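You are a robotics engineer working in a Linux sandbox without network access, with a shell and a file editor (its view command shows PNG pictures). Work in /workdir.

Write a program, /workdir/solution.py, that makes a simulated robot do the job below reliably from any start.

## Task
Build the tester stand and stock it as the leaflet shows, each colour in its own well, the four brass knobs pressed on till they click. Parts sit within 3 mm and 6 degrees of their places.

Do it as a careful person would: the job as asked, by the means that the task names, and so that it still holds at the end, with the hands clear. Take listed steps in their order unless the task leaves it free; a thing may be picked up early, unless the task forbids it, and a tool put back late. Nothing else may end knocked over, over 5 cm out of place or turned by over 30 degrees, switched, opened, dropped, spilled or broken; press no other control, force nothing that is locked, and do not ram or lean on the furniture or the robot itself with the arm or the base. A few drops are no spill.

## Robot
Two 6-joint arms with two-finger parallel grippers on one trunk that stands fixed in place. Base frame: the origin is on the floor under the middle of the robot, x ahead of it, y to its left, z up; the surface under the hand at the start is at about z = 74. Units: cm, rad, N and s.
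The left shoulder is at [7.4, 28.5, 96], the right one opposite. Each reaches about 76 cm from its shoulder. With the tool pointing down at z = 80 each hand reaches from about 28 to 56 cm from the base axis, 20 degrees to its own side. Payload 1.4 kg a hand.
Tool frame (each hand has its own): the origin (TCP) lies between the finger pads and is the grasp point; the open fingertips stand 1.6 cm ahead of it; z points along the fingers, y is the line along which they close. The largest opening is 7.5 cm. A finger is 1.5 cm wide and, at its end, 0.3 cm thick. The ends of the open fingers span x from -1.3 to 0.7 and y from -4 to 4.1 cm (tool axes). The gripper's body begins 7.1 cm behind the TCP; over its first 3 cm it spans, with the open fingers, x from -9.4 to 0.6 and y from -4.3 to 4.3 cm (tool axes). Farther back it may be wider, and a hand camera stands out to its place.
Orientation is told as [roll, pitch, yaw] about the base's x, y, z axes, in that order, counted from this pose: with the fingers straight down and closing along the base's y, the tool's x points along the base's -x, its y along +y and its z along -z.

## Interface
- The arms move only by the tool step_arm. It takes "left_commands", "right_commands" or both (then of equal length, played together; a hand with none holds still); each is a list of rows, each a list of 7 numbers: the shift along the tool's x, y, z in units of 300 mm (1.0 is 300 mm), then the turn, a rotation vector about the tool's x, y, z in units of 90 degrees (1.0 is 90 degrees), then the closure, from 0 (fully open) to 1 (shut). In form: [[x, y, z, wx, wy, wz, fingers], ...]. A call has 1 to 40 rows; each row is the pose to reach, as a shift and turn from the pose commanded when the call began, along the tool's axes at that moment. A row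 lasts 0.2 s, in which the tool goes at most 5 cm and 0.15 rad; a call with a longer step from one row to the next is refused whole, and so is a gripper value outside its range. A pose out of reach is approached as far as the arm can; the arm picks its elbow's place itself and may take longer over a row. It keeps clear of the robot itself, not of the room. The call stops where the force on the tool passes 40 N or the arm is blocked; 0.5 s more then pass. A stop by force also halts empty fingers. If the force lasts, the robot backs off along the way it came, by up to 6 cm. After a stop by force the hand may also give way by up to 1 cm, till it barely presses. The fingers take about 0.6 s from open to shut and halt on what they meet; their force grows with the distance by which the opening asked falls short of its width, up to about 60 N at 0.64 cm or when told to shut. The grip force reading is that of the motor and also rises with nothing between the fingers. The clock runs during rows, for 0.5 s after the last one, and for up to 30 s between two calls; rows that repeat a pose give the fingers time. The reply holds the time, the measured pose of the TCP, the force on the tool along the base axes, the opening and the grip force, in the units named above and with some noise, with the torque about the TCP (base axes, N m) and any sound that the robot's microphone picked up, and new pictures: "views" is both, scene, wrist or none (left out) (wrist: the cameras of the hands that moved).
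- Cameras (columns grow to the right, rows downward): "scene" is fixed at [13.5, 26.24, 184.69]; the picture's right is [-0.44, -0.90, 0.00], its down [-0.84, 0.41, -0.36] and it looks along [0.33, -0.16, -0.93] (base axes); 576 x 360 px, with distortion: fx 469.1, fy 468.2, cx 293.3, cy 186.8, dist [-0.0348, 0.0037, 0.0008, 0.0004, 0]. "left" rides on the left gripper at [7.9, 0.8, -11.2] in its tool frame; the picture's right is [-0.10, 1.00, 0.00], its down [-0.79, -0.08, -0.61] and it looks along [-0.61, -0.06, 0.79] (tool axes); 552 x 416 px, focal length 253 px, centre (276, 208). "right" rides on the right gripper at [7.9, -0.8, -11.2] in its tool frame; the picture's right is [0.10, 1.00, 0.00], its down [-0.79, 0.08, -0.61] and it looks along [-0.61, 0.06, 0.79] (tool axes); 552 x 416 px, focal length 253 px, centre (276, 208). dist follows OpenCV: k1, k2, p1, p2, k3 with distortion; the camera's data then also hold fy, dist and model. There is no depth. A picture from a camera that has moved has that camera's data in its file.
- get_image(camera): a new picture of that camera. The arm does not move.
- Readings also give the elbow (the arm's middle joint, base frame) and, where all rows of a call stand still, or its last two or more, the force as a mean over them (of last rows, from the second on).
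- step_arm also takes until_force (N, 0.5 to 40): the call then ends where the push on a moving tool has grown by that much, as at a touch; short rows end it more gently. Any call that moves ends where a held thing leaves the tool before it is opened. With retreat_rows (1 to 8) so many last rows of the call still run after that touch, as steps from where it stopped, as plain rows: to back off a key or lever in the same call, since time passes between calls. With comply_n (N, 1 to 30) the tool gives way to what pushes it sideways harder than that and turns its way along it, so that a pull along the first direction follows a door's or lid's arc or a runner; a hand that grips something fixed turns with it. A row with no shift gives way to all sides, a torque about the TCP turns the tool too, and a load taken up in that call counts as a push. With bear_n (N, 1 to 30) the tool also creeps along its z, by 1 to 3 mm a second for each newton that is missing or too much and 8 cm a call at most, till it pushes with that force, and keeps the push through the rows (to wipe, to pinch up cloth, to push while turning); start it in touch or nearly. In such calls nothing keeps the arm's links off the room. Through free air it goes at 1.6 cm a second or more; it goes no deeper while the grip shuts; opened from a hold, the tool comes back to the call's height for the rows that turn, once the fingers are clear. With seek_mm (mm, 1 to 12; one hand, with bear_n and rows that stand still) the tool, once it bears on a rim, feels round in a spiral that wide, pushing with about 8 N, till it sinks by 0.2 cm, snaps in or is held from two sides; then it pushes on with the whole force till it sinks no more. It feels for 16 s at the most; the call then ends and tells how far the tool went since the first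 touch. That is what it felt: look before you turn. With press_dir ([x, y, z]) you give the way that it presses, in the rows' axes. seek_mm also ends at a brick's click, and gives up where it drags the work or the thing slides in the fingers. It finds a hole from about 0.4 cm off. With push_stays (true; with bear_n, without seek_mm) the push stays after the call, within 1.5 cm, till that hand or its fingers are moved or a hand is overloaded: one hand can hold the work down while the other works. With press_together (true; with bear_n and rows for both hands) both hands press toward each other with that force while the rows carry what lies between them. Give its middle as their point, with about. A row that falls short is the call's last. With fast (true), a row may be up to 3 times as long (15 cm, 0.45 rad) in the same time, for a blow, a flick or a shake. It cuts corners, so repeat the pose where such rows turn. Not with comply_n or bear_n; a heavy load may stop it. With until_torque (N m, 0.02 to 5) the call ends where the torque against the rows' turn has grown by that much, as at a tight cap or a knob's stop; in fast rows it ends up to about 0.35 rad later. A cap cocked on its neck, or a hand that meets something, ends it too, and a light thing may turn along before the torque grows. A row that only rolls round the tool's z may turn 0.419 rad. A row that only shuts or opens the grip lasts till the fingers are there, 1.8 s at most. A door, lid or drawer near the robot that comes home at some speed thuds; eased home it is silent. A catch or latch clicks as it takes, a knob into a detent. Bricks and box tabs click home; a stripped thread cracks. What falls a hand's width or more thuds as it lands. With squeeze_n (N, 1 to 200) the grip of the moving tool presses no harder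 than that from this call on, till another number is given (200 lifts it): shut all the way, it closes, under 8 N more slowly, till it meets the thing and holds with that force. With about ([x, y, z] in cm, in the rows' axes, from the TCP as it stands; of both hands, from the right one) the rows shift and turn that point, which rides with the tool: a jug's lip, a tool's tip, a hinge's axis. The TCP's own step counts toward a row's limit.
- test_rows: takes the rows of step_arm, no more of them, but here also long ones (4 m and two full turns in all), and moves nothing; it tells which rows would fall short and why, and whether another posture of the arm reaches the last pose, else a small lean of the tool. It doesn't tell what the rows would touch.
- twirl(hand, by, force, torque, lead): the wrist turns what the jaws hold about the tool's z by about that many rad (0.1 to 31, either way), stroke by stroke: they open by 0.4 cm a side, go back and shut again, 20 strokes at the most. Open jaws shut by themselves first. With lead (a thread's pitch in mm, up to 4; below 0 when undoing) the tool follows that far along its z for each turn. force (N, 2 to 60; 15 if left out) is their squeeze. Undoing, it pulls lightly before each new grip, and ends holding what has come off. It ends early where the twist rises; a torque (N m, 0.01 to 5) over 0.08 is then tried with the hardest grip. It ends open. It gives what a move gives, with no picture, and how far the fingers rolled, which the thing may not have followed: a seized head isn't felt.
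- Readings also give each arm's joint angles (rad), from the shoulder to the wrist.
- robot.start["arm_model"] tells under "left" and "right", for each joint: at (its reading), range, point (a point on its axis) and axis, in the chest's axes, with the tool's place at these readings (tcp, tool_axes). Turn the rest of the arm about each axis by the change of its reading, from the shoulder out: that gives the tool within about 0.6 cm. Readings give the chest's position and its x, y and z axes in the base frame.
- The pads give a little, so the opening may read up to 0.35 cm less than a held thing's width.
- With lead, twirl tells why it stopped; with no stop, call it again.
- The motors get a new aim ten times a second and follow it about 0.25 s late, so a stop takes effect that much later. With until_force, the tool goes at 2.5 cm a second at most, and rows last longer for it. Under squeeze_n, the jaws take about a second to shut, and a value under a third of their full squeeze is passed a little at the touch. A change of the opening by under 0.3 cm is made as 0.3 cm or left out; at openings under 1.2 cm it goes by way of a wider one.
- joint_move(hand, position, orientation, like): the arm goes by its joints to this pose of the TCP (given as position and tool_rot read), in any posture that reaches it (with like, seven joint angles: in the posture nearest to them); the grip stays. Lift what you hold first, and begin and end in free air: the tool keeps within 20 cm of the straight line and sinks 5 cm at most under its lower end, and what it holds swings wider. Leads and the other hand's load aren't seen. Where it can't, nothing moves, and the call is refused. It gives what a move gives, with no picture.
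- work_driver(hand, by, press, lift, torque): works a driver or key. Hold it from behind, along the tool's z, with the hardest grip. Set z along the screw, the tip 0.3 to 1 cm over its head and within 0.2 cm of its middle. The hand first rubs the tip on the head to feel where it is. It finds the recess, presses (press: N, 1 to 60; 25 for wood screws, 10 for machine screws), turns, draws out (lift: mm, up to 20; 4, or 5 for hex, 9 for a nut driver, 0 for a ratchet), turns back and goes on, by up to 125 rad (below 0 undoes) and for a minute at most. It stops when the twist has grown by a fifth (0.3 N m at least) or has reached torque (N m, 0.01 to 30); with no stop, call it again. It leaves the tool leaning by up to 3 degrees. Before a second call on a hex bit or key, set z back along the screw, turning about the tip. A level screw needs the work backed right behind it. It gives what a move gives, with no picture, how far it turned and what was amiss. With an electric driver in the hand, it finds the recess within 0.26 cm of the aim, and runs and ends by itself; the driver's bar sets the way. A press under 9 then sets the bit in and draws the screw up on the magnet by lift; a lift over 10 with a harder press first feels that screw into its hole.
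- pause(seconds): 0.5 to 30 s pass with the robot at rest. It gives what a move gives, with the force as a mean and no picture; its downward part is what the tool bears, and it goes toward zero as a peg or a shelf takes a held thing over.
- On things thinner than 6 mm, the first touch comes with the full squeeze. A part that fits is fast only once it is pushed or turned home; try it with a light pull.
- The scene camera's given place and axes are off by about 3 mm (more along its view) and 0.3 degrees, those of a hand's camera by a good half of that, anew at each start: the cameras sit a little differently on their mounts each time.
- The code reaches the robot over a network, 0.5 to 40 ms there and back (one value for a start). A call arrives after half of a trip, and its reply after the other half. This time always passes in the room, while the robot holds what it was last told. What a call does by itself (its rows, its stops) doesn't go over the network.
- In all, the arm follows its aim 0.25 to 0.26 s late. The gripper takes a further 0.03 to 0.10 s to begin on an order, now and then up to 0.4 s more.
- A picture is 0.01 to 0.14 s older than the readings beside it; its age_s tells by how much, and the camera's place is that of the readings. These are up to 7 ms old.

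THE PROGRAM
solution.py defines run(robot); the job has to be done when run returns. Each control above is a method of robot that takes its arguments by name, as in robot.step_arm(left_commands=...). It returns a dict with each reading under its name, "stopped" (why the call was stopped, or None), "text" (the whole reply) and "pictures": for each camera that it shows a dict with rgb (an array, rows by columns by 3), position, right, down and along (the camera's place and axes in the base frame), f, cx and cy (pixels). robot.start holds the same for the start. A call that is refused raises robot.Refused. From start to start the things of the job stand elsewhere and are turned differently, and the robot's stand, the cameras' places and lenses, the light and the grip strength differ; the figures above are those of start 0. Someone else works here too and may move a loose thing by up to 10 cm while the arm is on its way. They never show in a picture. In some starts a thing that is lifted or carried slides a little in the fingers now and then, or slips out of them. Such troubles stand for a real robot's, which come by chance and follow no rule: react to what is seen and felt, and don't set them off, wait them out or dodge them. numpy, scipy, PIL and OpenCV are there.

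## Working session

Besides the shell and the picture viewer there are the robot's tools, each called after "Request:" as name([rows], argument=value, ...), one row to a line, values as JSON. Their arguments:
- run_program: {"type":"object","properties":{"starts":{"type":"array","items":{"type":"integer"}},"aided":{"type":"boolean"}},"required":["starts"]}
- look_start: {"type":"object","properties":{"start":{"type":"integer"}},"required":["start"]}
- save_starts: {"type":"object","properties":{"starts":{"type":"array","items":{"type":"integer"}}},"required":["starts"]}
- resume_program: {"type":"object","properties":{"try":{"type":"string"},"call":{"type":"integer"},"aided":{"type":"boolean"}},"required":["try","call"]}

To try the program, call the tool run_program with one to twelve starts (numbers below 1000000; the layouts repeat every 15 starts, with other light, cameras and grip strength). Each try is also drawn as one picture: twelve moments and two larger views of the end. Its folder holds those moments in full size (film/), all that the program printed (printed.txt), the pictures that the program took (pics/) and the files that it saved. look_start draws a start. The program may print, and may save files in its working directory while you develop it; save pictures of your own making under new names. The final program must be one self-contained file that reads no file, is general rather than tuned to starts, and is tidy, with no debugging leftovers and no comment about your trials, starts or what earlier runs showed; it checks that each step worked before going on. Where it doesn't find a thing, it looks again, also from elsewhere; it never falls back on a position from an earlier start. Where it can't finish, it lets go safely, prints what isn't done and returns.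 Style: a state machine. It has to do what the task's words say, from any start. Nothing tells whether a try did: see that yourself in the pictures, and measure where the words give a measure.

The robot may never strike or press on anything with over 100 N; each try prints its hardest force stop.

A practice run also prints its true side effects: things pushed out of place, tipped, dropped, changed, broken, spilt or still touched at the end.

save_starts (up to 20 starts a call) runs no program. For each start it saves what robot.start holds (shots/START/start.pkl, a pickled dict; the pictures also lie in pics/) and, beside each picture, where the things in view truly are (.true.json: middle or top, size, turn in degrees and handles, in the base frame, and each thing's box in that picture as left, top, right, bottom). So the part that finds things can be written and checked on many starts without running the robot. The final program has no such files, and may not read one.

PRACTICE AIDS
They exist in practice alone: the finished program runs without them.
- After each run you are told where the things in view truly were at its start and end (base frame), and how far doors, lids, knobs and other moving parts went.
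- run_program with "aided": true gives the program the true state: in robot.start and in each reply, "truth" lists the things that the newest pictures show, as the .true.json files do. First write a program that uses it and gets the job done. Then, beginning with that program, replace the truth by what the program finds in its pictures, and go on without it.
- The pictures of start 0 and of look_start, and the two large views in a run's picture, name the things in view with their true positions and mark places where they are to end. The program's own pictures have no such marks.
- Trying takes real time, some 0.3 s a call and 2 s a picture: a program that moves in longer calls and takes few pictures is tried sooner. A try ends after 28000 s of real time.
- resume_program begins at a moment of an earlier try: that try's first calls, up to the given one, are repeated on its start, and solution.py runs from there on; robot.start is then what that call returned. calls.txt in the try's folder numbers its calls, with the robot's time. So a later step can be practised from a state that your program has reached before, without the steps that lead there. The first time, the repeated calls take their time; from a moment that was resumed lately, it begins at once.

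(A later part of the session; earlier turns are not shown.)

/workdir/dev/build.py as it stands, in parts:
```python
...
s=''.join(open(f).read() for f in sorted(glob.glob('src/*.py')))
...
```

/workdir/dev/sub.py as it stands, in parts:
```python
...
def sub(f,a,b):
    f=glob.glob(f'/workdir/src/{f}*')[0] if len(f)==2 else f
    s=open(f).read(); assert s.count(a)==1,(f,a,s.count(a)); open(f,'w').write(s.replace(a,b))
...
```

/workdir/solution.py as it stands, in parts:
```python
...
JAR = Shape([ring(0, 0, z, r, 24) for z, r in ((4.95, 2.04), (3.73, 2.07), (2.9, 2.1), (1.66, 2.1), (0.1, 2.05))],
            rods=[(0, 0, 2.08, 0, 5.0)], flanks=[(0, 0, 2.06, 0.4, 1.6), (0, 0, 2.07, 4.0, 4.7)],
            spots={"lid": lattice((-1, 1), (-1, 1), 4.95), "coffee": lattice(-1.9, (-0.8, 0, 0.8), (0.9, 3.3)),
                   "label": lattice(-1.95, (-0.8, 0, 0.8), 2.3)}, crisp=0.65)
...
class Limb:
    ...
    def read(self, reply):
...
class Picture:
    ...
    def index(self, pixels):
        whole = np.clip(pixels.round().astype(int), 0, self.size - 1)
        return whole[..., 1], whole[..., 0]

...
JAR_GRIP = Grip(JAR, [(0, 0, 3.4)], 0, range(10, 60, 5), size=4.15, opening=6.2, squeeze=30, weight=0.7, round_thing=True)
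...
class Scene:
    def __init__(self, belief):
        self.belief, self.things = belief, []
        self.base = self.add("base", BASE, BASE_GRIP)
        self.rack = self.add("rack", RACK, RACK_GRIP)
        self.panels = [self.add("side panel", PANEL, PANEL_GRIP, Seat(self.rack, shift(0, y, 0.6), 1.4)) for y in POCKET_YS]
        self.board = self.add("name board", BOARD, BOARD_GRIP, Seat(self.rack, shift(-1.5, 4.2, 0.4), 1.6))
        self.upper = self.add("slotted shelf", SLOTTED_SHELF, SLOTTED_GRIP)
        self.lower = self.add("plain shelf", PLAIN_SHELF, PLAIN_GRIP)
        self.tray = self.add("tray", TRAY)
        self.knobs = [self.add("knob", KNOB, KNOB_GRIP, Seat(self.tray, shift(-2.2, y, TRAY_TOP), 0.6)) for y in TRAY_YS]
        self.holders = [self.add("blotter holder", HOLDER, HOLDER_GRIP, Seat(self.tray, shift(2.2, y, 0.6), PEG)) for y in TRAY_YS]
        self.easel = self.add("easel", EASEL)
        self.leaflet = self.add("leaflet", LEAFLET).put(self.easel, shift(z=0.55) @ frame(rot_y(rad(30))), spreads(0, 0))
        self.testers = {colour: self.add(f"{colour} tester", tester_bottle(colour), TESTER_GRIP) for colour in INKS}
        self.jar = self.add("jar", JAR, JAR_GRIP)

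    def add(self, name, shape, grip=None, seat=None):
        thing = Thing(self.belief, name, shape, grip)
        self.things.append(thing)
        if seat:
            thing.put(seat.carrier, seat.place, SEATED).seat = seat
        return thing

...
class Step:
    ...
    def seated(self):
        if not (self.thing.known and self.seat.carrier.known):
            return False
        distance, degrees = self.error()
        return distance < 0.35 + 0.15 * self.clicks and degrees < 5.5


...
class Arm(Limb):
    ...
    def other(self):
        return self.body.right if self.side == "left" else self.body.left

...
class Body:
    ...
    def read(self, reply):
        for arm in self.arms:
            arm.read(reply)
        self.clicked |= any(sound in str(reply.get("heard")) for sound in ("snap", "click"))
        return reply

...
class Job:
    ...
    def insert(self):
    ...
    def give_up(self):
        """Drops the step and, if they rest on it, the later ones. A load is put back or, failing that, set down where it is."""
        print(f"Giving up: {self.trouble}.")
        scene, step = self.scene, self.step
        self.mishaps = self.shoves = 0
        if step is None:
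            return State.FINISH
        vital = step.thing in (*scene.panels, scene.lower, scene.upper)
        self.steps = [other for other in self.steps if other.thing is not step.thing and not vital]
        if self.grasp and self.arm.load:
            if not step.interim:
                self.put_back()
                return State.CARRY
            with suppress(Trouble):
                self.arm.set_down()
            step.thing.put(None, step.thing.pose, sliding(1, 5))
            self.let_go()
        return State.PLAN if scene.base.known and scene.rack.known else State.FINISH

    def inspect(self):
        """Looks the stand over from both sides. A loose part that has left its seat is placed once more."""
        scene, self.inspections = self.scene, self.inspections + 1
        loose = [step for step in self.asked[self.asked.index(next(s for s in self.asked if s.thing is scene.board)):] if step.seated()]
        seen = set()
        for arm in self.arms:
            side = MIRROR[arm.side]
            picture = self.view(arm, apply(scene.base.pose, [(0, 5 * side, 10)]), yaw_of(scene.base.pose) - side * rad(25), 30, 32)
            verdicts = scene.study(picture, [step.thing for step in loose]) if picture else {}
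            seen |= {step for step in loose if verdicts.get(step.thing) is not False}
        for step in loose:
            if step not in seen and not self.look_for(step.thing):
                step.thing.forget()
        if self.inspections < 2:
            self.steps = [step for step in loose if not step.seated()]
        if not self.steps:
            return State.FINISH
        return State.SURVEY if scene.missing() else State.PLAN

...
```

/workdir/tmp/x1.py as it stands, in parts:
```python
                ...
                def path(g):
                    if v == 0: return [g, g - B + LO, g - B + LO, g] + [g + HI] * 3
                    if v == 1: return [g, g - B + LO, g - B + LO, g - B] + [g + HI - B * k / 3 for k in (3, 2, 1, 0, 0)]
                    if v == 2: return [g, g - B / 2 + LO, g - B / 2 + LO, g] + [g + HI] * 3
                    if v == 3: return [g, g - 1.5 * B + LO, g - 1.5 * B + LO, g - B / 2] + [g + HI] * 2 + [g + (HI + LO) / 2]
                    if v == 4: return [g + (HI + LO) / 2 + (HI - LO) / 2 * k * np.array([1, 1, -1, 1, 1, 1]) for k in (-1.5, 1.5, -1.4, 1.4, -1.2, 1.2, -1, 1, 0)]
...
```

```bash
cd /workdir && cat src/35_belief.py src/50_plan.py
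```

```text
# ---------------------------------------------------------------- what is known, and how well

class Belief:
    """One Kalman filter over the errors in the poses of arms, cameras and things.

    Each member has a slot in the error vector, tells how its pose (a twist in its own axes)
    depends on that vector, and takes corrections.
    """

    def __init__(self):
        self.members, self.covariance = [], np.zeros((0, 0))

    def join(self, member, covariance):
        self.members.append(member)
        self.covariance = block_diag(self.covariance, covariance)
        return slice(len(self.covariance) - len(covariance), len(self.covariance))

    def spread(self, H):
        return H @ self.covariance @ H.T

    def learn(self, H, prior, x, posterior):
        """Takes in that H times the errors, once spread as prior, has been narrowed to x and posterior."""
        gain = np.linalg.solve(prior, H @ self.covariance).T
        self.covariance -= gain @ (prior - posterior) @ gain.T
        self.covariance = (self.covariance + self.covariance.T) / 2
        for member in self.members:
            member.correct(gain[member.slot] @ x)

    def measure(self, H, x, deviation):
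        self.learn(H, self.spread(H) + deviation ** 2 * np.eye(len(x)), x, 0)

    def loosen(self, slot, covariance, kept=1.0):
        self.covariance[slot] *= kept
        self.covariance[:, slot] *= kept
        self.covariance[slot, slot] += covariance

    def redefine(self, slot, H):
        F = np.eye(len(self.covariance))
        F[slot] = H
        self.covariance = F @ self.covariance @ F.T


class Thing:
    """Something whose place is kept relative to what carries it: another thing, an arm, or the table (None)."""

    def __init__(self, belief, name, shape=None, grip=None):
        self.belief, self.name, self.shape, self.grip = belief, name, shape, grip
        self.place = self.carrier = self.seat = self.home = None
        self.shoved = False
        self.slot = belief.join(self, spreads(0, 0))

    @property
    def root(self):
        return self.carrier.root if isinstance(self.carrier, Thing) else self

    @property
    def known(self):
        return self.root.place is not None

    @property
    def pose(self):
        return self.place if self.carrier is None else self.carrier.pose @ self.place

    def sensitivity(self):
        if self.carrier is None:
            H = np.zeros((6, len(self.belief.covariance)))
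        else:
            H = adjoint(inv(self.place)) @ self.carrier.sensitivity()
        H[:, self.slot] += np.eye(6)
        return H

    def sensitivity_from(self, other):
        """The same for the pose as seen from another member."""
        return self.sensitivity() - adjoint(inv(self.pose) @ other.pose) @ other.sensitivity()

    def correct(self, change):
        if self.place is not None:
            self.place = self.place @ twist(change)

    def loosen(self, covariance):
        self.belief.loosen(self.slot, covariance)

    def put(self, carrier, place, covariance):
        self.carrier, self.place = carrier, place
        self.belief.loosen(self.slot, covariance, kept=0.0)
        return self

    def forget(self):
        self.seat = None
        self.put(None, None, spreads(0, 0))

    def hand_over(self, carrier):
        self.belief.redefine(self.slot, self.sensitivity_from(carrier))
        self.carrier, self.place = carrier, inv(carrier.pose) @ self.pose

    def slip(self, cm, degrees):
        """The spread of a held thing that slides between the pads."""
        to_own = adjoint(inv(self.place) @ frame(p=PINCH))
        return to_own @ spreads((cm, 0.1 * cm, cm), (degrees / 8, degrees, degrees / 8)) @ to_own.T

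    def pinched_by(self, arm, hold):
        """Hands the thing to an arm whose fingers have centred it and squared it up; hold is the tool's pose as meant."""
        self.hand_over(arm)
        to_own = adjoint(inv(self.place) @ frame(p=PINCH))
        self.loosen(to_own @ spreads((0.06, 0.3, 0.06), (2, 0.6, 2)) @ to_own.T)
        if self.grip.round:
            points = [(0, 0, apply(hold, PINCH)[2] + z) for z in (-1, 1)]
        else:
            points = apply(hold, PINCH + np.array([(-1, 0, -1), (1, 0, -1), (0, 0, 1)]))
        across = self.place[1, :3]
        H = np.c_[np.tile(across, (len(points), 1)), np.cross(points, across)] @ self.sensitivity_from(arm)
        self.belief.measure(H, -apply(self.place, points)[:, 1], 0.015)


class Limb:
    """An arm's true pose from its readings.

    Each joint is off by a constant and the whole arm by a small motion, which about cancel for a hand over the middle of the table.
    Each joint also lags by its gear's play, and the tool is off by a twist that changes as the arm moves.
    """

    OFFSETS = np.array([0.012, 0.012, 0.03, 0.06, 0.035, 0.06])
    PLAY = np.array([2.8, 1.2, 0.4, 0.6, 1.7, 1.1]) / 1000
    MOUNT, FLEX, JITTER = spreads(0.3, (0.2, 0.7, 0)), spreads(0.12, 0.28), spreads(0.03, 0.08)

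    def __init__(self, belief, side):
        self.belief, self.side, self.q, self.width = belief, side, None, None
        self.offsets, self.mount, self.flex, self.lag = np.zeros((4, 6))
        self.middle, self.via = np.array([40, MIRROR[side] * 29, 94]), []
        causes = block_diag(np.diag(self.OFFSETS), np.sqrt(self.MOUNT))
        causes[6:9, :6] = -jacobian(side, inverse(side, tool_pose(self.middle)), self.middle)[:3] * self.OFFSETS
        self.slot = belief.join(self, block_diag(causes @ causes.T, self.FLEX))
        self.camera = Thing(belief, "camera").put(self, nominal_mount(side), spreads(0.15, 0.22))

    @property
    def stand(self):
        return frame(p=self.middle) @ twist(self.mount) @ frame(p=-self.middle)

    def pose_at(self, q):
        return self.stand @ forward(self.side, q + self.offsets + self.lag) @ twist(self.flex)

    def joints_for(self, pose):
        return inverse(self.side, inv(self.stand) @ pose @ inv(twist(self.flex))) - self.offsets - self.lag

    def jacobian(self, q, point):
        return jacobian(self.side, q + self.offsets, apply(inv(self.stand), point))

    @property
    def pose(self):
        return self.pose_at(self.q)

    def sensitivity(self):
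        pose, H = self.pose, np.zeros((6, len(self.belief.covariance)))
        joints = block_diag(pose[:3, :3].T, pose[:3, :3].T) @ self.jacobian(self.q, pose[:3, 3])
        H[:, self.slot] = np.hstack([joints, adjoint(inv(pose) @ frame(p=self.middle)), np.eye(6)])
        return H

    def correct(self, change):
        self.offsets, self.mount, self.flex = np.array([self.offsets, self.mount, self.flex]) + change.reshape(3, 6)

    def read(self, reply):
        angles = Rotation.from_euler("xyz", reply[f"{self.side}_tool_rot"])
        q = inverse(self.side, frame(angles.as_matrix() @ TOOL_DOWN, reply[f"{self.side}_position"]))
        before = q if self.q is None else self.q
        for step in np.diff([before, *self.via, q], axis=0):
            self.lag = np.clip(self.lag - step * (np.abs(step) > self.PLAY / 3), -self.PLAY, self.PLAY)
        moved = norm(q - before)
        kept = np.exp(-moved / 0.9)
        noise = (1 - kept ** 2) * self.FLEX + min(0.1 + moved / 0.01, 1) * self.JITTER
        self.belief.loosen(slice(self.slot.stop - 6, self.slot.stop), noise, kept)
        self.q, self.flex, self.via, self.width = q, kept * self.flex, [], reply[f"{self.side}_width"]


# ---------------------------------------------------------------- room for the hand

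PINCH = np.array([0.0, 0.0, 0.7])
LINK_RADIUS = 4.2


def finger_spheres():
    """Along the three ridges of a finger whose inner face is y = 0: rows of centre and radius."""
    z = np.array([1.35, 1.0, 0.6, 0.2, -0.3, -0.9, -1.6, -2.3, -3.0, -3.8, -4.6, -5.4, -6.2])
    radius = np.interp(-z, (-1.35, 1.6, 6.2), (0.15, 0.25, 0.4))
    thick = np.interp(-z, (-1.35, 1.6, 5.2), (0.3, 0.7, 2.4))
    far = np.interp(-z, (-1.5, 1.6, 3.8, 6.2), (-0.7, -3.1, -5.0, -9.2))
    ridges = [(0.65 - radius, thick - radius), (far + radius, radius), ((0.65 + far) / 2, 0.75 * thick - radius)]
    return np.vstack([np.c_[x, y, z, radius] for x, y in ridges])


FINGER_SPHERES = finger_spheres()
BODY_SPHERES = np.vstack([np.c_[lattice(np.linspace(-8.5, -0.3, 4), np.linspace(-3.5, 3.5, 4), -8.1), np.ones(16)],
                          [(-4.4, 0, -12, 4.4), (-4.4, 0, -16.6, 4.2), (8.9, 0, -12.3, 2.6), (5.2, 0, -13, 1.5), (2, 0, -13, 1.5)]])


def hand_spheres(width):
    finger = FINGER_SPHERES + (0, width / 2, 0, 0)
    return np.vstack([finger, finger * (1, -1, 1, 1), BODY_SPHERES])


def link_spheres(side, q):
    """Centres along the forearm and the wrist's link."""
    points = linkage(side, q)[1]
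    share = np.array([0.0, 0.25, 0.5, 0.75, 1.0])[:, None]
    return points[..., 2:3, :] * (1 - share) + points[..., 3:4, :] * share


def clearance(centres, radii, things, cap=3.0):
    """For each row of spheres, the least gap to the things, up to cap."""
    gaps = np.full(centres.shape[:2], float(cap))
    low, high = (centres - radii[:, None]).min((0, 1)) - cap, (centres + radii[:, None]).max((0, 1)) + cap
    for thing in things:
        shape, pose = thing.shape, thing.pose
        middle, size = apply(pose, shape.middle), norm(shape.high - shape.low) / 2
        if (middle + size < low).any() or (middle - size > high).any():
            continue
        own = apply(inv(pose), centres)
        near = np.maximum(shape.low - own, own - shape.high).max(-1) - radii < gaps
        if near.any():
            gaps[near] = np.minimum(gaps[near], shape.distance(own[near]) - np.broadcast_to(radii, near.shape)[near])
    return gaps.min(1)


def sweep(arm, start, end):
    """Roughly how far the hand goes between two sets of joints."""
    ends = apply(arm.pose_at(np.array([start, end])), [(0, 0, 0), (9, 0, -12), (-9, 0, -7)])
    return max(norm(ends[1] - ends[0], axis=1).max(), 22 * np.abs(end - start).max())


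def route(arm, goal, things):
    """Stops on a way to the goal that soon gains room from the things at both ends and keeps it in between."""
    def samples(start, end):
        return np.linspace(start, end, int(sweep(arm, start, end) / 1.5) + 2)

    def side_steps(q):
        pose = arm.pose_at(q)
        back = (SHOULDER[arm.side] - pose[:3, 3]) * (1, 1, 0)
        moves = [up * UP + away * back / norm(back) for up in (0, 3, 7, 12, 18) for away in (0, 4, 9, 16)]
        stops = arm.joints_for(frame(p=np.array(moves)) @ pose)
        return [q] + [stop for stop in stops[1:] if joint_room(stop) > 0]

    def shortfall(path):
        tips = arm.pose_at(path)[:, :3, 3]
        wanted = np.minimum(first + 0.25 * norm(tips - tips[0], axis=1), last + 0.25 * norm(tips - tips[-1], axis=1))
        gaps = arm.clearance(path, things, other_at=arm.other.q)
        return (np.minimum(wanted, 2.8) - gaps).max() if gaps.min() > min(first, last, 0.7) - 0.1 else np.inf

    first, last = arm.clearance(np.array([arm.q, goal]), things, other_at=arm.other.q) - 0.1
    leaving, arriving = side_steps(arm.q), side_steps(goal)
    ways = [(sweep(arm, arm.q, a) + sweep(arm, a, b) + sweep(arm, b, goal) + 3 * bool(i) + 3 * bool(k), i, k)
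            for i, a in enumerate(leaving) for k, b in enumerate(arriving)]
    best, least = None, np.inf
    for _, i, k in sorted(ways)[:150]:
        stops = [arm.q] + leaving[i:i + bool(i)] + arriving[k:k + bool(k)] + [goal]
        short = shortfall(np.vstack([samples(a, b) for a, b in zip(stops, stops[1:])]))
        if short < least - 0.1:
            best, least = stops, short
        if least < 0.1:
            break
    if least > 1.5:
        raise NoWay(f"no clear way for the {arm.side} arm")
    return best


def viewpoint(arm, points, yaw, slope, distance, things, other_at=()):
    """Joints from which the camera sees the points, as nearly as may be from the given bearing, slope and distance.

    They keep clear of the other arm, also at the joints that it is yet to take.
    """
    middle = points.mean(0)
    turn, tilt, scale = grid(np.arange(-60, 61, 12), (-20, -10, 0, 10, 20), (0.85, 1, 1.2, 1.45))
    poses = tool_pose(np.zeros(3), yaw + rad(turn), rad(66 - slope - tilt))
    in_tool = apply(arm.camera.place, np.outer(scale * distance, (0, -0.24, 0.97)))
    poses[:, :3, 3] = middle - (poses[:, :3, :3] @ in_tool[:, :, None])[..., 0]
    q = arm.joints_for(poses)
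    costs = (turn / 25) ** 2 + (tilt / 15) ** 2 + (np.log(scale) / 0.2) ** 2 + 0.5 * q[:, 4] ** 2
    usable = np.flatnonzero(joint_room(q) > 0.1)
    others = [arm.other.q, *other_at]
    theirs, sizes = arm.other.spheres(others[-1], arm.other.width, False)
    best, least = None, np.inf
    for i in usable[np.argsort(costs[usable])]:
        if costs[i] > least:
            break
        if min(arm.gap_to_other(q[i:i + 1], joints)[0] for joints in others) < 2.0 or arm.clearance(q[i:i + 1], things, cap=4)[0] < 3.5:
            continue
        eye = (poses[i] @ arm.camera.place)[:3, 3]
        rays = np.linspace(points, eye, 16)[1:]
        hidden = (norm(rays[:, :, None] - theirs[sizes > 0.9], axis=-1) < sizes[sizes > 0.9] + 0.5).any((0, 2))
        for thing in things:
            hidden |= thing.shape.hides(apply(inv(thing.pose), points), apply(inv(thing.pose), eye))
        if costs[i] + 8 * hidden.mean() < least:
            best, least = q[i], costs[i] + 8 * hidden.mean()
    return best


def way_out(T):
    """The direction in which an open hand leaves a grasp: between straight up and back along the fingers."""
    way = UP - T[..., :3, 2]
    return way / norm(way, axis=-1, keepdims=True)


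def backed(T, distance):
    return frame(p=distance * way_out(T)) @ T


class Grip:
    """The ways to hold one kind of thing: pinch points and tool angles in the thing's axes.

    size is its width between the pads, and stand_off how far the open hand backs away to be clear of it.
    """

    def __init__(self, shape, points, yaws, pitches, size, opening, squeeze, weight=0, stand_off=4.5, balance=None, round_thing=False):
        self.size, self.opening, self.squeeze, self.weight, self.stand_off = size, opening, squeeze, weight, stand_off
        self.round = round_thing
        self.spins = frame(rot_z(rad(np.arange(-180, 180, 7.5) if round_thing else np.zeros(1))))
        index, yaw, pitch = grid(range(len(points)), yaws, pitches)
        at = np.array(points, float)[index.astype(int)]
        poses = tool_pose(at, rad(yaw), rad(pitch)) @ frame(p=-PINCH)
        lever = 0 if balance is None else norm(at[:, :2] - balance, axis=1)
        costs = ((pitch - 15) / 40) ** 2 + (lever / 3.5) ** 2
        free = [(shape.distance(centres) - BODY_SPHERES[:, 3]).min() > 1 for centres in apply(poses, BODY_SPHERES[:, :3])]
        self.poses, self.costs = poses[free], costs[free]


def awkwardness(arm, poses, lift, grip, things=None):
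    """A cost for working at each tool pose: seeing between the fingers, rising by lift and backing away with the fingers open."""
    stages = [shift(z=lift) @ poses, backed(poses, grip.stand_off)]
    if things is not None:
        stages += [shift(z=0.4) @ poses, backed(poses, 2.0)]
    joints = [arm.joints_for(T) for T in stages]
    room = np.min([joint_room(q) for q in joints], 0)
    _, _, elbow, _, bend, roll = np.moveaxis(joints[0], -1, 0)
    costs = 3 * np.maximum(1 - room / 0.3, 0) ** 2 + 10 * np.maximum(1.1 - elbow, 0) ** 2 + 0.5 * bend ** 2 + 0.1 * roll ** 2
    costs[room < 0.03] = np.inf
    usable = np.isfinite(costs)
    if things is not None and usable.any():
        gap = np.min([arm.clearance(q[usable], things, grip.opening, load=False, cap=1.2) for q in joints], 0)
        sight = apply(poses[usable], np.linspace(arm.camera.place[:3, 3], PINCH, 18)[1:-3])
        costs[usable] += np.where(gap > 0.05, 6 * np.maximum(1 - gap / 0.8, 0) ** 2, np.inf)
        costs[usable] += 2 * np.clip(1 - clearance(sight, np.zeros(14), things, cap=0.7) / 0.7, 0, 1)
    return costs


class Grasp:
    """An arm's best way to hold a thing at several sites, each the thing's pose, how far it is lifted and what is around."""

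    def __init__(self, arm, thing, sites):
        grip, total, spins = thing.grip, thing.grip.costs.copy(), []
        for pose, lift, things in sites:
            live = np.isfinite(total)
            costs = np.full((len(total), len(grip.spins)), np.inf)
            costs[live] = awkwardness(arm, (pose @ grip.spins)[None] @ grip.poses[live, None], lift, grip, things)
            total += costs.min(1)
            spins.append(costs.argmin(1))
        best = total.argmin()
        self.arm, self.thing, self.cost = arm, thing, total[best]
        self.holds = [grip.spins[spin[best]] @ grip.poses[best] for spin in spins]


def best_grasp(arms, thing, sites):
    return min((Grasp(arm, thing, sites) for arm in arms), key=lambda grasp: grasp.cost)


PANEL_GRIP = Grip(PANEL, [*lattice((1.2, 2.2, 3.4), 0, (6.5, 7.6)), *lattice((-4, -2.5, -1), 0, 3.2)], 0, range(5, 75, 5),
                  size=1.2, opening=2.6, squeeze=45, weight=0.6, stand_off=5.5, balance=(0.9, 0))
PLAIN_GRIP = Grip(PLAIN_SHELF, lattice(0, (-2, 0, 2, 4), 1.3), (-90, 90), range(-35, 50, 5),
                  size=5.0, opening=6.8, squeeze=50, weight=1.2, balance=(0, 0))
SLOTTED_GRIP = Grip(SLOTTED_SHELF, lattice(0, (-2, 0, 2, 4), 1.3), (-90, 90), range(-35, 50, 5),
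                    size=5.6, opening=7.4, squeeze=50, weight=1.3, balance=(0, 0))
BOARD_GRIP = Grip(BOARD, lattice(0, (0, 2, 3.5, 5, 6.3), (10.5, 9)), -90, range(10, 90, 5),
                  size=0.4, opening=3.6, squeeze=60, weight=0.5, stand_off=5.5, balance=(0, 0))
KNOB_GRIP = Grip(KNOB, [(0, 0, 1.3)], 0, range(10, 60, 5), size=1.36, opening=3.0, squeeze=45, weight=0.1, round_thing=True)
HOLDER_GRIP = Grip(HOLDER, [(0, 0, 2.6)], range(-60, 61, 10), range(10, 60, 5), size=1.2, opening=2.6, squeeze=25, weight=0.1, stand_off=6.5)
TESTER_GRIP = Grip(tester_bottle("red"), [(0, 0, 7.3)], 0, range(10, 65, 5), size=1.7, opening=3.8, squeeze=30, weight=0.5, round_thing=True)
JAR_GRIP = Grip(JAR, [(0, 0, 3.4)], 0, range(10, 60, 5), size=4.15, opening=6.2, squeeze=30, weight=0.7, round_thing=True)
BASE_GRIP = Grip(BASE, [(FRONT_ROW_X, 13.05, BASE_TOP + 0.4)], 0, range(5, 55, 5), size=3.95, opening=5.4, squeeze=60)
RACK_GRIP = Grip(RACK, lattice((-4.0, -2.0), np.mean(POCKET_YS), RACK_TOP + 0.1), 0, range(10, 58, 3), size=4.1, opening=5.2, squeeze=60)
```

```bash
cd /workdir && cat dev/sub.py && cat > tmp/e1.py <<'EOF'
import sys; sys.path.insert(0,'dev')
from sub import *
sub('55','''        self.jar = self.add("jar", JAR, JAR_GRIP)
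''','''        self.jar = self.add("jar", JAR, JAR_GRIP)
        self.structure = [*self.panels, self.lower, self.upper]
''')
sub('90','''        vital = step.thing in (*scene.panels, scene.lower, scene.upper)
        self.steps = [other for other in self.steps if other.thing is not step.thing and not vital]
''','''        vital = step.thing in scene.structure
        self.steps = [other for other in self.steps if other.thing is not step.thing and other.thing.known and not vital]
''')
sub('90','''        loose = [step for step in self.asked[self.asked.index(next(s for s in self.asked if s.thing is scene.board)):] if step.seated()]
''','''        loose = [step for step in self.asked if step.thing.seat is step.seat and not step.clicks and step.thing not in scene.structure]
''')
EOF
python3 tmp/e1.py && python3 dev/build.py && python3 -c "import ast;ast.parse(open('solution.py').read())" && cat dev/build.py && cat dev/B.py
```

```text
import glob
def sub(f,a,b):
    f=glob.glob(f'/workdir/src/{f}*')[0] if len(f)==2 else f
    s=open(f).read(); assert s.count(a)==1,(f,a,s.count(a)); open(f,'w').write(s.replace(a,b))
def between(f,a,z,b):
    f=glob.glob(f'/workdir/src/{f}*')[0] if len(f)==2 else f
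    s=open(f).read(); assert s.count(a)==1,(f,a,s.count(a)); i=s.index(a); k=s.index(z,i+1); open(f,'w').write(s[:i]+b+s[k:])
2201 lines
# build.py [final] [stop=N] [from=RUN:CALL] [extra=file] [nopics]
import sys,glob,base64,os
os.chdir('/workdir'); A=dict((a.split('=')+[1])[:2] for a in sys.argv[1:])
s=''.join(open(f).read() for f in sorted(glob.glob('src/*.py')))
if 'final' not in A:
    s+=open('dev/hooks.py').read()
    if 'stop' in A: s+=f"STOP_AT = {A['stop']}\n"
    if 'nopics' in A: s+="SAVE_PICS = False\n"
    if 'from' in A:
        run,c=A['from'].split(':'); f=max(glob.glob(f'runs/{run}/s{int(c):04d}_*.pkl'),key=lambda f:('_plan' in f,os.path.getmtime(f))); print(f)
        s+=f"SNAPSHOT, FIRST_CALL = {base64.b64encode(open(f,'rb').read())!r}, {c}\n"
    if 'extra' in A: s+=open(A['extra']).read()
open('solution.py','w').write(s); compile(s,'solution.py','exec'); print(len(s.split('\n')),'lines')
# B.py RUN... : one line per step: time, plan, sinks, troubles
import sys,re,glob,os
for run in [os.path.basename(d) for a in sys.argv[1:] for d in sorted(glob.glob(f'/workdir/runs/{a}'+('*' if 'start' not in a else '')))]:
    out=[];cur='';aligns=0
    for l in open(f'/workdir/runs/{run}/log.txt'):
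        m=re.match(r'== c(\d+) t(\d+) (\w+) (.*?) ?\((\d+)\)(.*)',l)
        if m:
            c,t,st,what,left,tr=m.groups(); state=st
            if st=='PLAN': out.append(cur); cur=f"c{c} {what[:7]}"
            if st in('RECOVER','GIVE_UP'): cur+=f" !c{c}{'' if st=='RECOVER' else ' GIVEUP'} "+re.sub(r'the |TROUBLE |stopped in row \d+ \(\w+ hand\): |; .*| \(the readings.*','',tr.strip())[:60]
        elif ' cost ' in l: w=l.split(); cur+=f" {w[0][0]}{w[2]}/{re.search(r'pitch (\d+)',l)[1]}"+(' shove '+re.sub(r'\s+',' ',l.split('shove')[1].strip()) if 'shove' in l else '')
        elif ' miss ' in l and state=='ALIGN': cur+='.'
        elif 'wiggle' in l: cur+='~'
        elif 'heard' in l and 'snap' not in l: cur+=' <'+l.split('heard:')[1].strip()[:20]+'>'
        elif 'Error' in l: cur+=' '+l.strip()
        elif l.startswith('== end'): cur+=' '+l.strip()
    out.append(cur); print(run,' | '.join(o for o in out if o))
```

Request:
run_program(starts=[0,2,3,4,6,8], aided=true)

```text
start 0: the program ran to its end; ended at 1317 s after 644 calls; force stops 0; side effects: none; picture: runs/029_start0/film.png
truly, at the start (base frame, cm): tester stand base middle [49.2, 1.0, 75.2], turned -96.0 degrees; stepped side panel middle [67.6, 29.9, 80.2], turned -75.0 degrees; stepped side panel middle [69.1, 24.6, 80.2], turned -75.0 degrees; plain shelf middle [32.0, 34.4, 74.7], turned -88.0 degrees; slotted shelf middle [52.0, 38.5, 74.7], turned -90.0 degrees; name board middle [63.4, 39.4, 80.6], turned -75.0 degrees; pink tester middle [46.4, -25.6, 78.1], turned 110.0 degrees; purple tester middle [37.1, -19.7, 78.1], turned -57.0 degrees; red tester middle [45.3, -32.1, 78.1], turned 172.0 degrees; green tester middle [37.8, -32.4, 78.1], turned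 36.0 degrees; orange tester middle [48.3, -19.7, 78.1], turned 53.0 degrees; blue tester middle [36.7, -25.5, 78.1], turned -30.0 degrees; blotter holder middle [58.7, -21.5, 78.8], turned -91.0 degrees; blotter holder middle [58.6, -26.0, 78.8], turned -91.0 degrees; blotter holder middle [58.6, -30.5, 78.8], turned -91.0 degrees; blotter holder middle [58.5, -35.0, 78.8], turned -91.0 degrees
truly, at the end (base frame, cm): tester stand base middle [46.3, 2.7, 75.2], turned -94.0 degrees; stepped side panel middle [50.2, 15.0, 80.4], turned -94.0 degrees; stepped side panel middle [48.6, -9.9, 80.4], turned -94.0 degrees; plain shelf middle [46.5, 2.7, 80.1], turned -93.0 degrees; slotted shelf middle [52.0, 2.4, 84.5], turned -94.0 degrees; name board middle [54.4, 2.3, 90.3], turned -94.0 degrees; pink tester middle [46.9, 9.7, 84.0], turned 148.0 degrees; purple tester middle [46.5, 2.7, 84.0], turned -42.0 degrees; red tester middle [46.0, -4.4, 84.0], turned -173.0 degrees; green tester middle [51.7, 9.4, 88.4], turned -10.0 degrees; orange tester middle [51.3, 2.5, 88.4], turned 48.0 degrees; blue tester middle [50.9, -4.5, 88.4], turned -75.0 degrees; blotter holder middle [39.1, -6.8, 79.4], turned -93.0 degrees; blotter holder middle [39.4, -2.9, 79.4], turned -93.0 degrees; blotter holder middle [39.6, 1.1, 79.4], turned -92.0 degrees; blotter holder middle [39.9, 5.1, 79.4], turned -93.0 degrees
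The stand is built and stocked.

start 2: the program ran to its end; ended at 1393 s after 693 calls; force stops 0; side effects: none; picture: runs/029_start2/film.png
truly, at the start (base frame, cm): tester stand base middle [46.2, 0.9, 75.2], turned -83.0 degrees; stepped side panel middle [63.9, 29.4, 80.2], turned -79.0 degrees; stepped side panel middle [65.0, 24.0, 80.2], turned -79.0 degrees; plain shelf middle [28.4, 34.0, 74.7], turned -118.0 degrees; slotted shelf middle [49.0, 36.6, 74.7], turned -90.0 degrees; name board middle [60.5, 39.2, 80.6], turned -79.0 degrees; pink tester middle [48.1, -25.4, 78.1], turned 112.0 degrees; purple tester middle [33.4, -20.3, 78.1], turned -86.0 degrees; red tester middle [51.2, -36.9, 78.1], turned -168.0 degrees; green tester middle [29.4, -32.5, 78.1], turned -13.0 degrees; orange tester middle [48.1, -19.2, 78.1], turned 75.0 degrees; blue tester middle [41.6, -22.1, 78.1], turned -40.0 degrees; blotter holder middle [61.4, -21.6, 78.8], turned -87.0 degrees; blotter holder middle [61.6, -26.1, 78.8], turned -87.0 degrees; blotter holder middle [61.9, -30.6, 78.8], turned -87.0 degrees; blotter holder middle [62.2, -35.1, 78.8], turned -87.0 degrees
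truly, at the end (base frame, cm): tester stand base middle [46.2, 0.9, 75.2], turned -83.0 degrees; stepped side panel middle [47.8, 13.7, 80.4], turned -83.0 degrees; stepped side panel middle [50.7, -11.1, 80.4], turned -83.0 degrees; plain shelf middle [46.3, 1.0, 80.1], turned -83.0 degrees; slotted shelf middle [51.8, 1.6, 84.5], turned -83.0 degrees; name board middle [54.2, 1.9, 90.3], turned -83.0 degrees; pink tester middle [45.5, 7.9, 84.0], turned 145.0 degrees; purple tester middle [46.3, 0.9, 84.0], turned -102.0 degrees; red tester middle [47.2, -5.9, 84.0], turned -130.0 degrees; green tester middle [50.4, 8.4, 88.4], turned 52.0 degrees; orange tester middle [51.1, 1.5, 88.4], turned 64.0 degrees; blue tester middle [51.9, -5.4, 88.4], turned -49.0 degrees; blotter holder middle [40.8, -9.8, 79.4], turned -83.0 degrees; blotter holder middle [40.4, -5.8, 79.4], turned -81.0 degrees; blotter holder middle [39.9, -1.9, 79.4], turned -84.0 degrees; blotter holder middle [39.4, 2.1, 79.4], turned -83.0 degrees
The stand is built and stocked.

start 3: the program ran to its end; ended at 1745 s after 872 calls; force stops 0; side effects: none; picture: runs/029_start3/film.png
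truly, at the start (base frame, cm): tester stand base middle [50.6, -7.6, 75.2], turned -92.0 degrees; stepped side panel middle [67.1, 17.4, 80.2], turned -80.0 degrees; stepped side panel middle [68.1, 12.0, 80.2], turned -80.0 degrees; plain shelf middle [34.5, 25.5, 74.7], turned -117.0 degrees; slotted shelf middle [50.6, 27.0, 74.7], turned -80.0 degrees; name board middle [63.9, 27.3, 80.6], turned -80.0 degrees; pink tester middle [48.7, -35.1, 78.1], turned 96.0 degrees; purple tester middle [34.3, -22.8, 78.1], turned -94.0 degrees; red tester middle [46.3, -42.0, 78.1], turned 165.0 degrees; green tester middle [28.6, -36.4, 78.1], turned -14.0 degrees; orange tester middle [45.6, -27.8, 78.1], turned 64.0 degrees; blue tester middle [42.9, -35.8, 78.1], turned -68.0 degrees; blotter holder middle [58.9, -32.3, 78.8], turned -88.0 degrees; blotter holder middle [59.0, -36.8, 78.8], turned -88.0 degrees; blotter holder middle [59.2, -41.3, 78.8], turned -88.0 degrees; blotter holder middle [59.3, -45.8, 78.8], turned -88.0 degrees
truly, at the end (base frame, cm): tester stand base middle [49.4, -7.9, 75.2], turned -87.0 degrees; stepped side panel middle [51.7, 4.8, 80.4], turned -87.0 degrees; stepped side panel middle [53.2, -20.2, 80.4], turned -87.0 degrees; plain shelf middle [49.5, -7.8, 80.1], turned -86.0 degrees; slotted shelf middle [55.1, -7.5, 84.5], turned -86.0 degrees; name board middle [57.5, -7.4, 90.3], turned -86.0 degrees; pink tester middle [49.1, -0.9, 84.0], turned 135.0 degrees; purple tester middle [49.5, -7.9, 84.0], turned -80.0 degrees; red tester middle [50.0, -14.8, 84.0], turned -154.0 degrees; green tester middle [54.0, -0.6, 88.4], turned -53.0 degrees; orange tester middle [54.4, -7.6, 88.4], turned 73.0 degrees; blue tester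 middle [54.8, -14.6, 88.4], turned -51.0 degrees; blotter holder middle [43.4, -18.3, 79.4], turned -87.0 degrees; blotter holder middle [43.2, -14.3, 79.4], turned -87.0 degrees; blotter holder middle [42.9, -10.3, 79.4], turned -87.0 degrees; blotter holder middle [42.7, -6.3, 79.4], turned -88.0 degrees
The stand is built and stocked.

start 4: the program ran to its end; ended at 1340 s after 673 calls; force stops 0; side effects: none; picture: runs/029_start4/film.png
truly, at the start (base frame, cm): tester stand base middle [48.7, -2.8, 75.2], turned -83.0 degrees; stepped side panel middle [70.9, 24.3, 80.2], turned -71.0 degrees; stepped side panel middle [72.8, 19.1, 80.2], turned -71.0 degrees; plain shelf middle [39.9, 32.1, 74.7], turned -99.0 degrees; slotted shelf middle [51.3, 30.6, 74.7], turned -94.0 degrees; name board middle [66.1, 33.5, 80.6], turned -71.0 degrees; pink tester middle [34.8, -23.6, 78.1], turned 103.0 degrees; purple tester middle [39.9, -24.8, 78.1], turned -84.0 degrees; red tester middle [49.3, -32.7, 78.1], turned 173.0 degrees; green tester middle [31.2, -35.2, 78.1], turned -4.0 degrees; orange tester middle [51.5, -27.0, 78.1], turned 51.0 degrees; blue tester middle [37.8, -31.7, 78.1], turned -13.0 degrees; blotter holder middle [62.0, -27.1, 78.8], turned -86.0 degrees; blotter holder middle [62.3, -31.6, 78.8], turned -86.0 degrees; blotter holder middle [62.6, -36.1, 78.8], turned -86.0 degrees; blotter holder middle [62.9, -40.6, 78.8], turned -86.0 degrees
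truly, at the end (base frame, cm): tester stand base middle [45.7, -3.2, 75.2], turned -69.0 degrees; stepped side panel middle [44.1, 9.6, 80.4], turned -69.0 degrees; stepped side panel middle [52.9, -13.8, 80.4], turned -69.0 degrees; plain shelf middle [45.8, -3.2, 80.1], turned -69.0 degrees; slotted shelf middle [51.0, -1.2, 84.5], turned -69.0 degrees; name board middle [52.8, -0.5, 90.3], turned -69.0 degrees; pink tester middle [43.3, 3.4, 84.0], turned 138.0 degrees; purple tester middle [45.7, -3.2, 84.0], turned -62.0 degrees; red tester middle [48.2, -9.7, 84.0], turned -169.0 degrees; green tester middle [47.8, 5.1, 88.4], turned 100.0 degrees; orange tester middle [50.2, -1.4, 88.4], turned 55.0 degrees; blue tester middle [52.7, -8.0, 88.4], turned 30.0 degrees; blotter holder middle [43.1, -14.8, 79.4], turned -69.0 degrees; blotter holder middle [41.7, -11.1, 79.4], turned -69.0 degrees; blotter holder middle [40.2, -7.4, 79.4], turned -68.0 degrees; blotter holder middle [38.8, -3.6, 79.4], turned -69.0 degrees
The stand is built and stocked.

start 6: the program ran to its end; ended at 1483 s after 755 calls; force stops 0; side effects: none; picture: runs/029_start6/film.png
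truly, at the start (base frame, cm): tester stand base middle [45.4, -2.8, 75.2], turned -91.0 degrees; stepped side panel middle [64.0, 20.0, 80.2], turned -91.0 degrees; stepped side panel middle [63.9, 14.5, 80.2], turned -91.0 degrees; plain shelf middle [35.9, 31.2, 74.7], turned -100.0 degrees; slotted shelf middle [51.8, 34.0, 74.7], turned -87.0 degrees; name board middle [62.6, 30.3, 80.6], turned -91.0 degrees; pink tester middle [47.0, -29.7, 78.1], turned 108.0 degrees; purple tester middle [33.3, -22.3, 78.1], turned -101.0 degrees; red tester middle [45.7, -38.5, 78.1], turned 172.0 degrees; green tester middle [33.6, -38.2, 78.1], turned -11.0 degrees; orange tester middle [40.7, -24.4, 78.1], turned 84.0 degrees; blue tester middle [40.0, -30.4, 78.1], turned -36.0 degrees; blotter holder middle [58.2, -26.8, 78.8], turned -79.0 degrees; blotter holder middle [59.0, -31.3, 78.8], turned -79.0 degrees; blotter holder middle [59.9, -35.7, 78.8], turned -79.0 degrees; blotter holder middle [60.8, -40.1, 78.8], turned -79.0 degrees
truly, at the end (base frame, cm): tester stand base middle [45.4, -2.8, 75.2], turned -91.0 degrees; stepped side panel middle [48.7, 9.7, 80.4], turned -91.0 degrees; stepped side panel middle [48.2, -15.3, 80.4], turned -91.0 degrees; plain shelf middle [45.5, -2.7, 80.1], turned -91.0 degrees; slotted shelf middle [51.1, -2.8, 84.5], turned -91.0 degrees; name board middle [53.4, -2.9, 90.3], turned -91.0 degrees; pink tester middle [45.6, 4.2, 84.0], turned 145.0 degrees; purple tester middle [45.5, -2.8, 84.0], turned -83.0 degrees; red tester middle [45.3, -9.7, 84.0], turned -152.0 degrees; green tester middle [50.5, 4.2, 88.4], turned 104.0 degrees; orange tester middle [50.3, -2.8, 88.4], turned 82.0 degrees; blue tester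 middle [50.2, -9.8, 88.4], turned -36.0 degrees; blotter holder middle [38.6, -12.6, 79.4], turned -90.0 degrees; blotter holder middle [38.7, -8.6, 79.4], turned -91.0 degrees; blotter holder middle [38.8, -4.7, 79.4], turned -93.0 degrees; blotter holder middle [38.8, -0.6, 79.4], turned -92.0 degrees
The stand is built and stocked.

start 8: the program ran to its end; ended at 1443 s after 724 calls; force stops 0; side effects: none; picture: runs/029_start8/film.png
truly, at the start (base frame, cm): tester stand base middle [47.0, -8.1, 75.2], turned -87.0 degrees; stepped side panel middle [65.0, 20.3, 80.2], turned -77.0 degrees; stepped side panel middle [66.3, 14.9, 80.2], turned -77.0 degrees; plain shelf middle [34.5, 26.2, 74.7], turned -99.0 degrees; slotted shelf middle [48.3, 27.9, 74.7], turned -91.0 degrees; name board middle [61.3, 30.0, 80.6], turned -77.0 degrees; pink tester middle [48.9, -35.4, 78.1], turned 99.0 degrees; purple tester middle [32.1, -23.4, 78.1], turned -58.0 degrees; red tester middle [48.7, -41.5, 78.1], turned -162.0 degrees; green tester middle [28.0, -32.1, 78.1], turned 39.0 degrees; orange tester middle [41.7, -28.1, 78.1], turned 82.0 degrees; blue tester middle [39.5, -35.4, 78.1], turned -34.0 degrees; blotter holder middle [62.3, -29.3, 78.8], turned -85.0 degrees; blotter holder middle [62.6, -33.8, 78.8], turned -85.0 degrees; blotter holder middle [63.0, -38.2, 78.8], turned -85.0 degrees; blotter holder middle [63.4, -42.7, 78.8], turned -85.0 degrees
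truly, at the end (base frame, cm): tester stand base middle [47.0, -8.1, 75.2], turned -87.0 degrees; stepped side panel middle [49.3, 4.5, 80.4], turned -87.0 degrees; stepped side panel middle [50.7, -20.4, 80.4], turned -87.0 degrees; plain shelf middle [47.1, -8.1, 80.1], turned -87.0 degrees; slotted shelf middle [52.7, -7.8, 84.5], turned -87.0 degrees; name board middle [55.0, -7.7, 90.3], turned -87.0 degrees; pink tester middle [46.6, -1.1, 84.0], turned 136.0 degrees; purple tester middle [47.0, -8.1, 84.0], turned -7.0 degrees; red tester middle [47.5, -15.0, 84.0], turned -139.0 degrees; green tester middle [51.6, -0.9, 88.4], turned 91.0 degrees; orange tester middle [51.9, -7.9, 88.4], turned 59.0 degrees; blue tester middle [52.3, -14.8, 88.4], turned -34.0 degrees; blotter holder middle [41.0, -18.5, 79.4], turned -87.0 degrees; blotter holder middle [40.8, -14.4, 79.4], turned -87.0 degrees; blotter holder middle [40.5, -10.5, 79.4], turned -87.0 degrees; blotter holder middle [40.3, -6.5, 79.4], turned -87.0 degrees
The stand is built and stocked.
```

```bash
cd /workdir && cp -r src src_029 && python3 dev/B.py 029; python3 dev/appstat.py 029; ls runs/029_start0 | head -20
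```

```text
029_start0 c24 side pa l1.1/45. | c52 side pa l2.2/50. | c80 plain s l1.6/10. | c108 slotted l0.0/15 shove base [-39.4 10.9 0. 0. 0. 0. ] | c127 slotted l2.4/20.. | c169 knob r1.8/50.. | c203 knob r0.1/20. | c238 knob r0.7/40.. | c270 knob r0.2/25. | c296 name bo l4.1/31 shove rack [-36.7 9.8 0. 0. -0. 14. ] | c316 name bo l3.7/65. | c351 green t r1.5/50. | c379 orange  r0.5/40. | c404 blue te r0.3/30. | c428 pink te r0.3/35. | c456 purple  r0.1/25. | c481 red tes r0.1/20. | c506 blotter r0.1/25. | c532 blotter r0.2/30. | c557 blotter r0.1/25. | c584 blotter r0.2/25. | c612 jar r0.1/25. | c638  == end c644 t1317
029_start2 c24 side pa l1.5/50. | c50 side pa l2.2/50..~~~ | c86 plain s l0.4/5 shove plain shelf [17.6 9.4 0. 0. -0. 24. ] | c107 plain s l0.7/15. | c139 slotted l2.1/30.. | c172 knob r0.8/45. | c202 knob r0.1/20. | c234 knob r0.3/35. | c263 knob r0.1/25. | c293 name bo l0.7/37 shove rack [-16.7 18.6 0. 0. -0. 24. ] | c313 name bo l2.0/50. | c340 green t l1.0/55. | c366 orange  r0.3/35.. | c395 blue te r0.2/30. | c420 pink te r0.1/30... | c455 purple  r0.1/20. | c481 red tes r0.0/20.. | c512 blotter r0.1/25.~~~ !c538 blotter holder didn't go in. | c559 blotter r0.2/30. | c584 blotter r0.2/25. | c614 blotter r0.2/30. | c641 jar r0.1/20.~~~ !c666 jar didn't go in. | c686  == end c693 t1392
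029_start3 c24 side pa | c24 side pa l1.3/55..~ | c55 side pa r0.8/45. | c81 side pa l2.3/50...~~~ !c119 side panel didn't go in..~~~ !c140 side panel didn't go in..~~~ | c175 plain s r0.9/40. | c204 slotted l0.1/10 shove base [-20. -0.7 0. 0. 0. 6. ] | c221 slotted l3.9/45... | c275 knob r0.7/40.~ | c308 knob r0.1/20. | c335 knob r0.3/30. | c362 knob r0.1/20. | c389 name bo l4.2/43 shove rack [-17.1 18.3 0. 0. -0. 14. ] | c408 name bo l3.7/65. | c438 green t r1.1/40. | c466 orange  r0.3/35. | c492 blue te r0.1/30. | c518 pink te r0.1/25. | c543 purple  r0.0/20. | c571 red tes r0.0/20. | c602 blotter r0.1/25.~~~ !c623 blotter holder didn't go in.~~~ !c644 blotter holder didn't go in.~~~ !c662 blotter holder didn't go in.~~~ !c685 blotter holder didn't go in. | c704 blotter r0.1/25.~~~ !c727 blotter holder didn't go in.. | c754 blotter r0.1/25. | c780 blotter r0.1/25. | c813 blotter r0.2/30. | c841 jar r0.1/25. | c865  == end c872 t1745
029_start4 c24 side pa | c24 side pa l2.9/65. | c49 side pa r0.9/50. | c77 side pa l2.4/50. | c105 plain s l3.2/25. | c139 slotted l0.2/10 shove base [-37.7 4.9 0. 0. 0. 14. ] | c160 slotted l1.6/35. | c194 knob r0.6/35. | c223 knob r0.2/25. | c251 knob r0.1/25..~ | c291 knob r0.2/25. | c323 name bo l2.2/52 shove rack [-18.9 6.6 0. 0. -0. 14. ] | c341 name bo l2.3/55. | c366 green t r0.8/35. | c394 orange  r0.3/35. | c424 blue te r0.2/30.. | c458 pink te r0.1/25.. | c486 purple  r0.0/20. | c510 red tes r0.0/20. | c536 blotter r0.2/30.. | c563 blotter r0.3/35. | c588 blotter r0.3/35. | c615 blotter r0.3/35. | c641 jar r0.0/15. | c666  == end c673 t1340
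029_start6 c24 side pa l1.4/45.. | c63 side pa l1.0/35. | c97 plain s l0.7/15... | c151 slotted l1.5/35... | c197 knob r0.8/40. | c226 knob r0.0/15. | c256 knob r0.4/35. | c285 knob r0.1/20. | c312 name bo l4.7/13 shove rack [-20. -0.2 0. 0. 0. 14. ] | c344 name bo l2.6/55.. | c388 green t r0.7/35. | c415 orange  r0.2/30.. | c441 blue te r0.1/25.. | c471 pink te r0.1/25.. | c506 purple  r0.1/20. | c535 red tes r0.0/20.. | c562 blotter r0.1/25... !c588 blotter holder isn't to be seen. | c610 blotter r0.2/25. | c635 blotter r0.2/25. | c667 blotter r0.3/30. | c696 jar l0.1/19 shove rack [ 41.5 6.9 -0. 0. 0. -10.1] | c715 jar r0.1/25.. | c748  == end c755 t1483
029_start8 c24 side pa | c24 side pa l1.1/50. | c58 side pa r0.4/35. | c90 side pa l2.3/50.. | c118 plain s r1.2/40.. | c156 slotted l4.0/45... | c204 knob r0.3/35. | c233 knob r0.1/20.. | c262 knob r0.1/25. | c292 knob r0.1/25. | c322 name bo l1.0/46 shove rack [ 0. 0. -0. 0. -0. 14.] | c343 name bo l3.2/65. | c373 green t l1.0/50. | c410 orange  r0.4/35. | c441 blue te r0.2/30.. | c474 pink te r0.0/20.. | c509 purple  r0.1/15. | c535 red tes r0.0/20.. | c561 blotter r0.2/25.~~~ | c590 blotter r0.2/30. | c622 blotter r0.2/30. | c652 blotter r0.4/35.. | c686 jar r0.1/15.. | c717  == end c724 t1443
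0 0.8 n 42 median |xy| 1.6 |z| 1.4 p90 3.3 moving rms [ 2.8  9.2 14.1 12.3  3.5  3. ] idle [ 0.9  6.3 12.6  6.3  1.1  1.3]
0.8 1 n 104 median |xy| 1.3 |z| 0.8 p90 2.9 moving rms [ 2.3  6.2 11.   6.6  3.   3.5] idle [1.3 2.1 7.1 4.4 1.4 1. ]
1 1.2 n 294 median |xy| 1.3 |z| 0.5 p90 3.3 moving rms [3.  4.7 7.7 6.3 3.5 2.8] idle [1.2 1.4 4.9 2.6 1.3 1.1]
1.2 1.5 n 119 median |xy| 1.2 |z| 0.3 p90 2.9 moving rms [3.5 3.5 5.5 5.5 3.6 3. ] idle [1.5 1.2 2.  2.  2.1 1.1]
1.5 2 n 169 median |xy| 1.1 |z| 0.3 p90 2.7 moving rms [3.2 3.3 4.6 4.6 3.7 2.8] idle [1.7 1.1 1.5 1.4 1.7 1.3]
2 4 n 129 median |xy| 1.1 |z| 0.3 p90 2.6 moving rms [3.4 4.2 4.7 4.3 3.1 3. ] idle [1.6 0.9 1.2 1.3 1.7 1.3]
b0005.pkl
b0008.pkl
b0010.pkl
b0012.pkl
b0014.pkl
b0017.pkl
b0019.pkl
b0021.pkl
b0024.pkl
b0026.pkl
b0030.pkl
b0033.pkl
b0037.pkl
b0042.pkl
b0048.pkl
b0052.pkl
b0054.pkl
b0058.pkl
b0061.pkl
b0064.pkl
```

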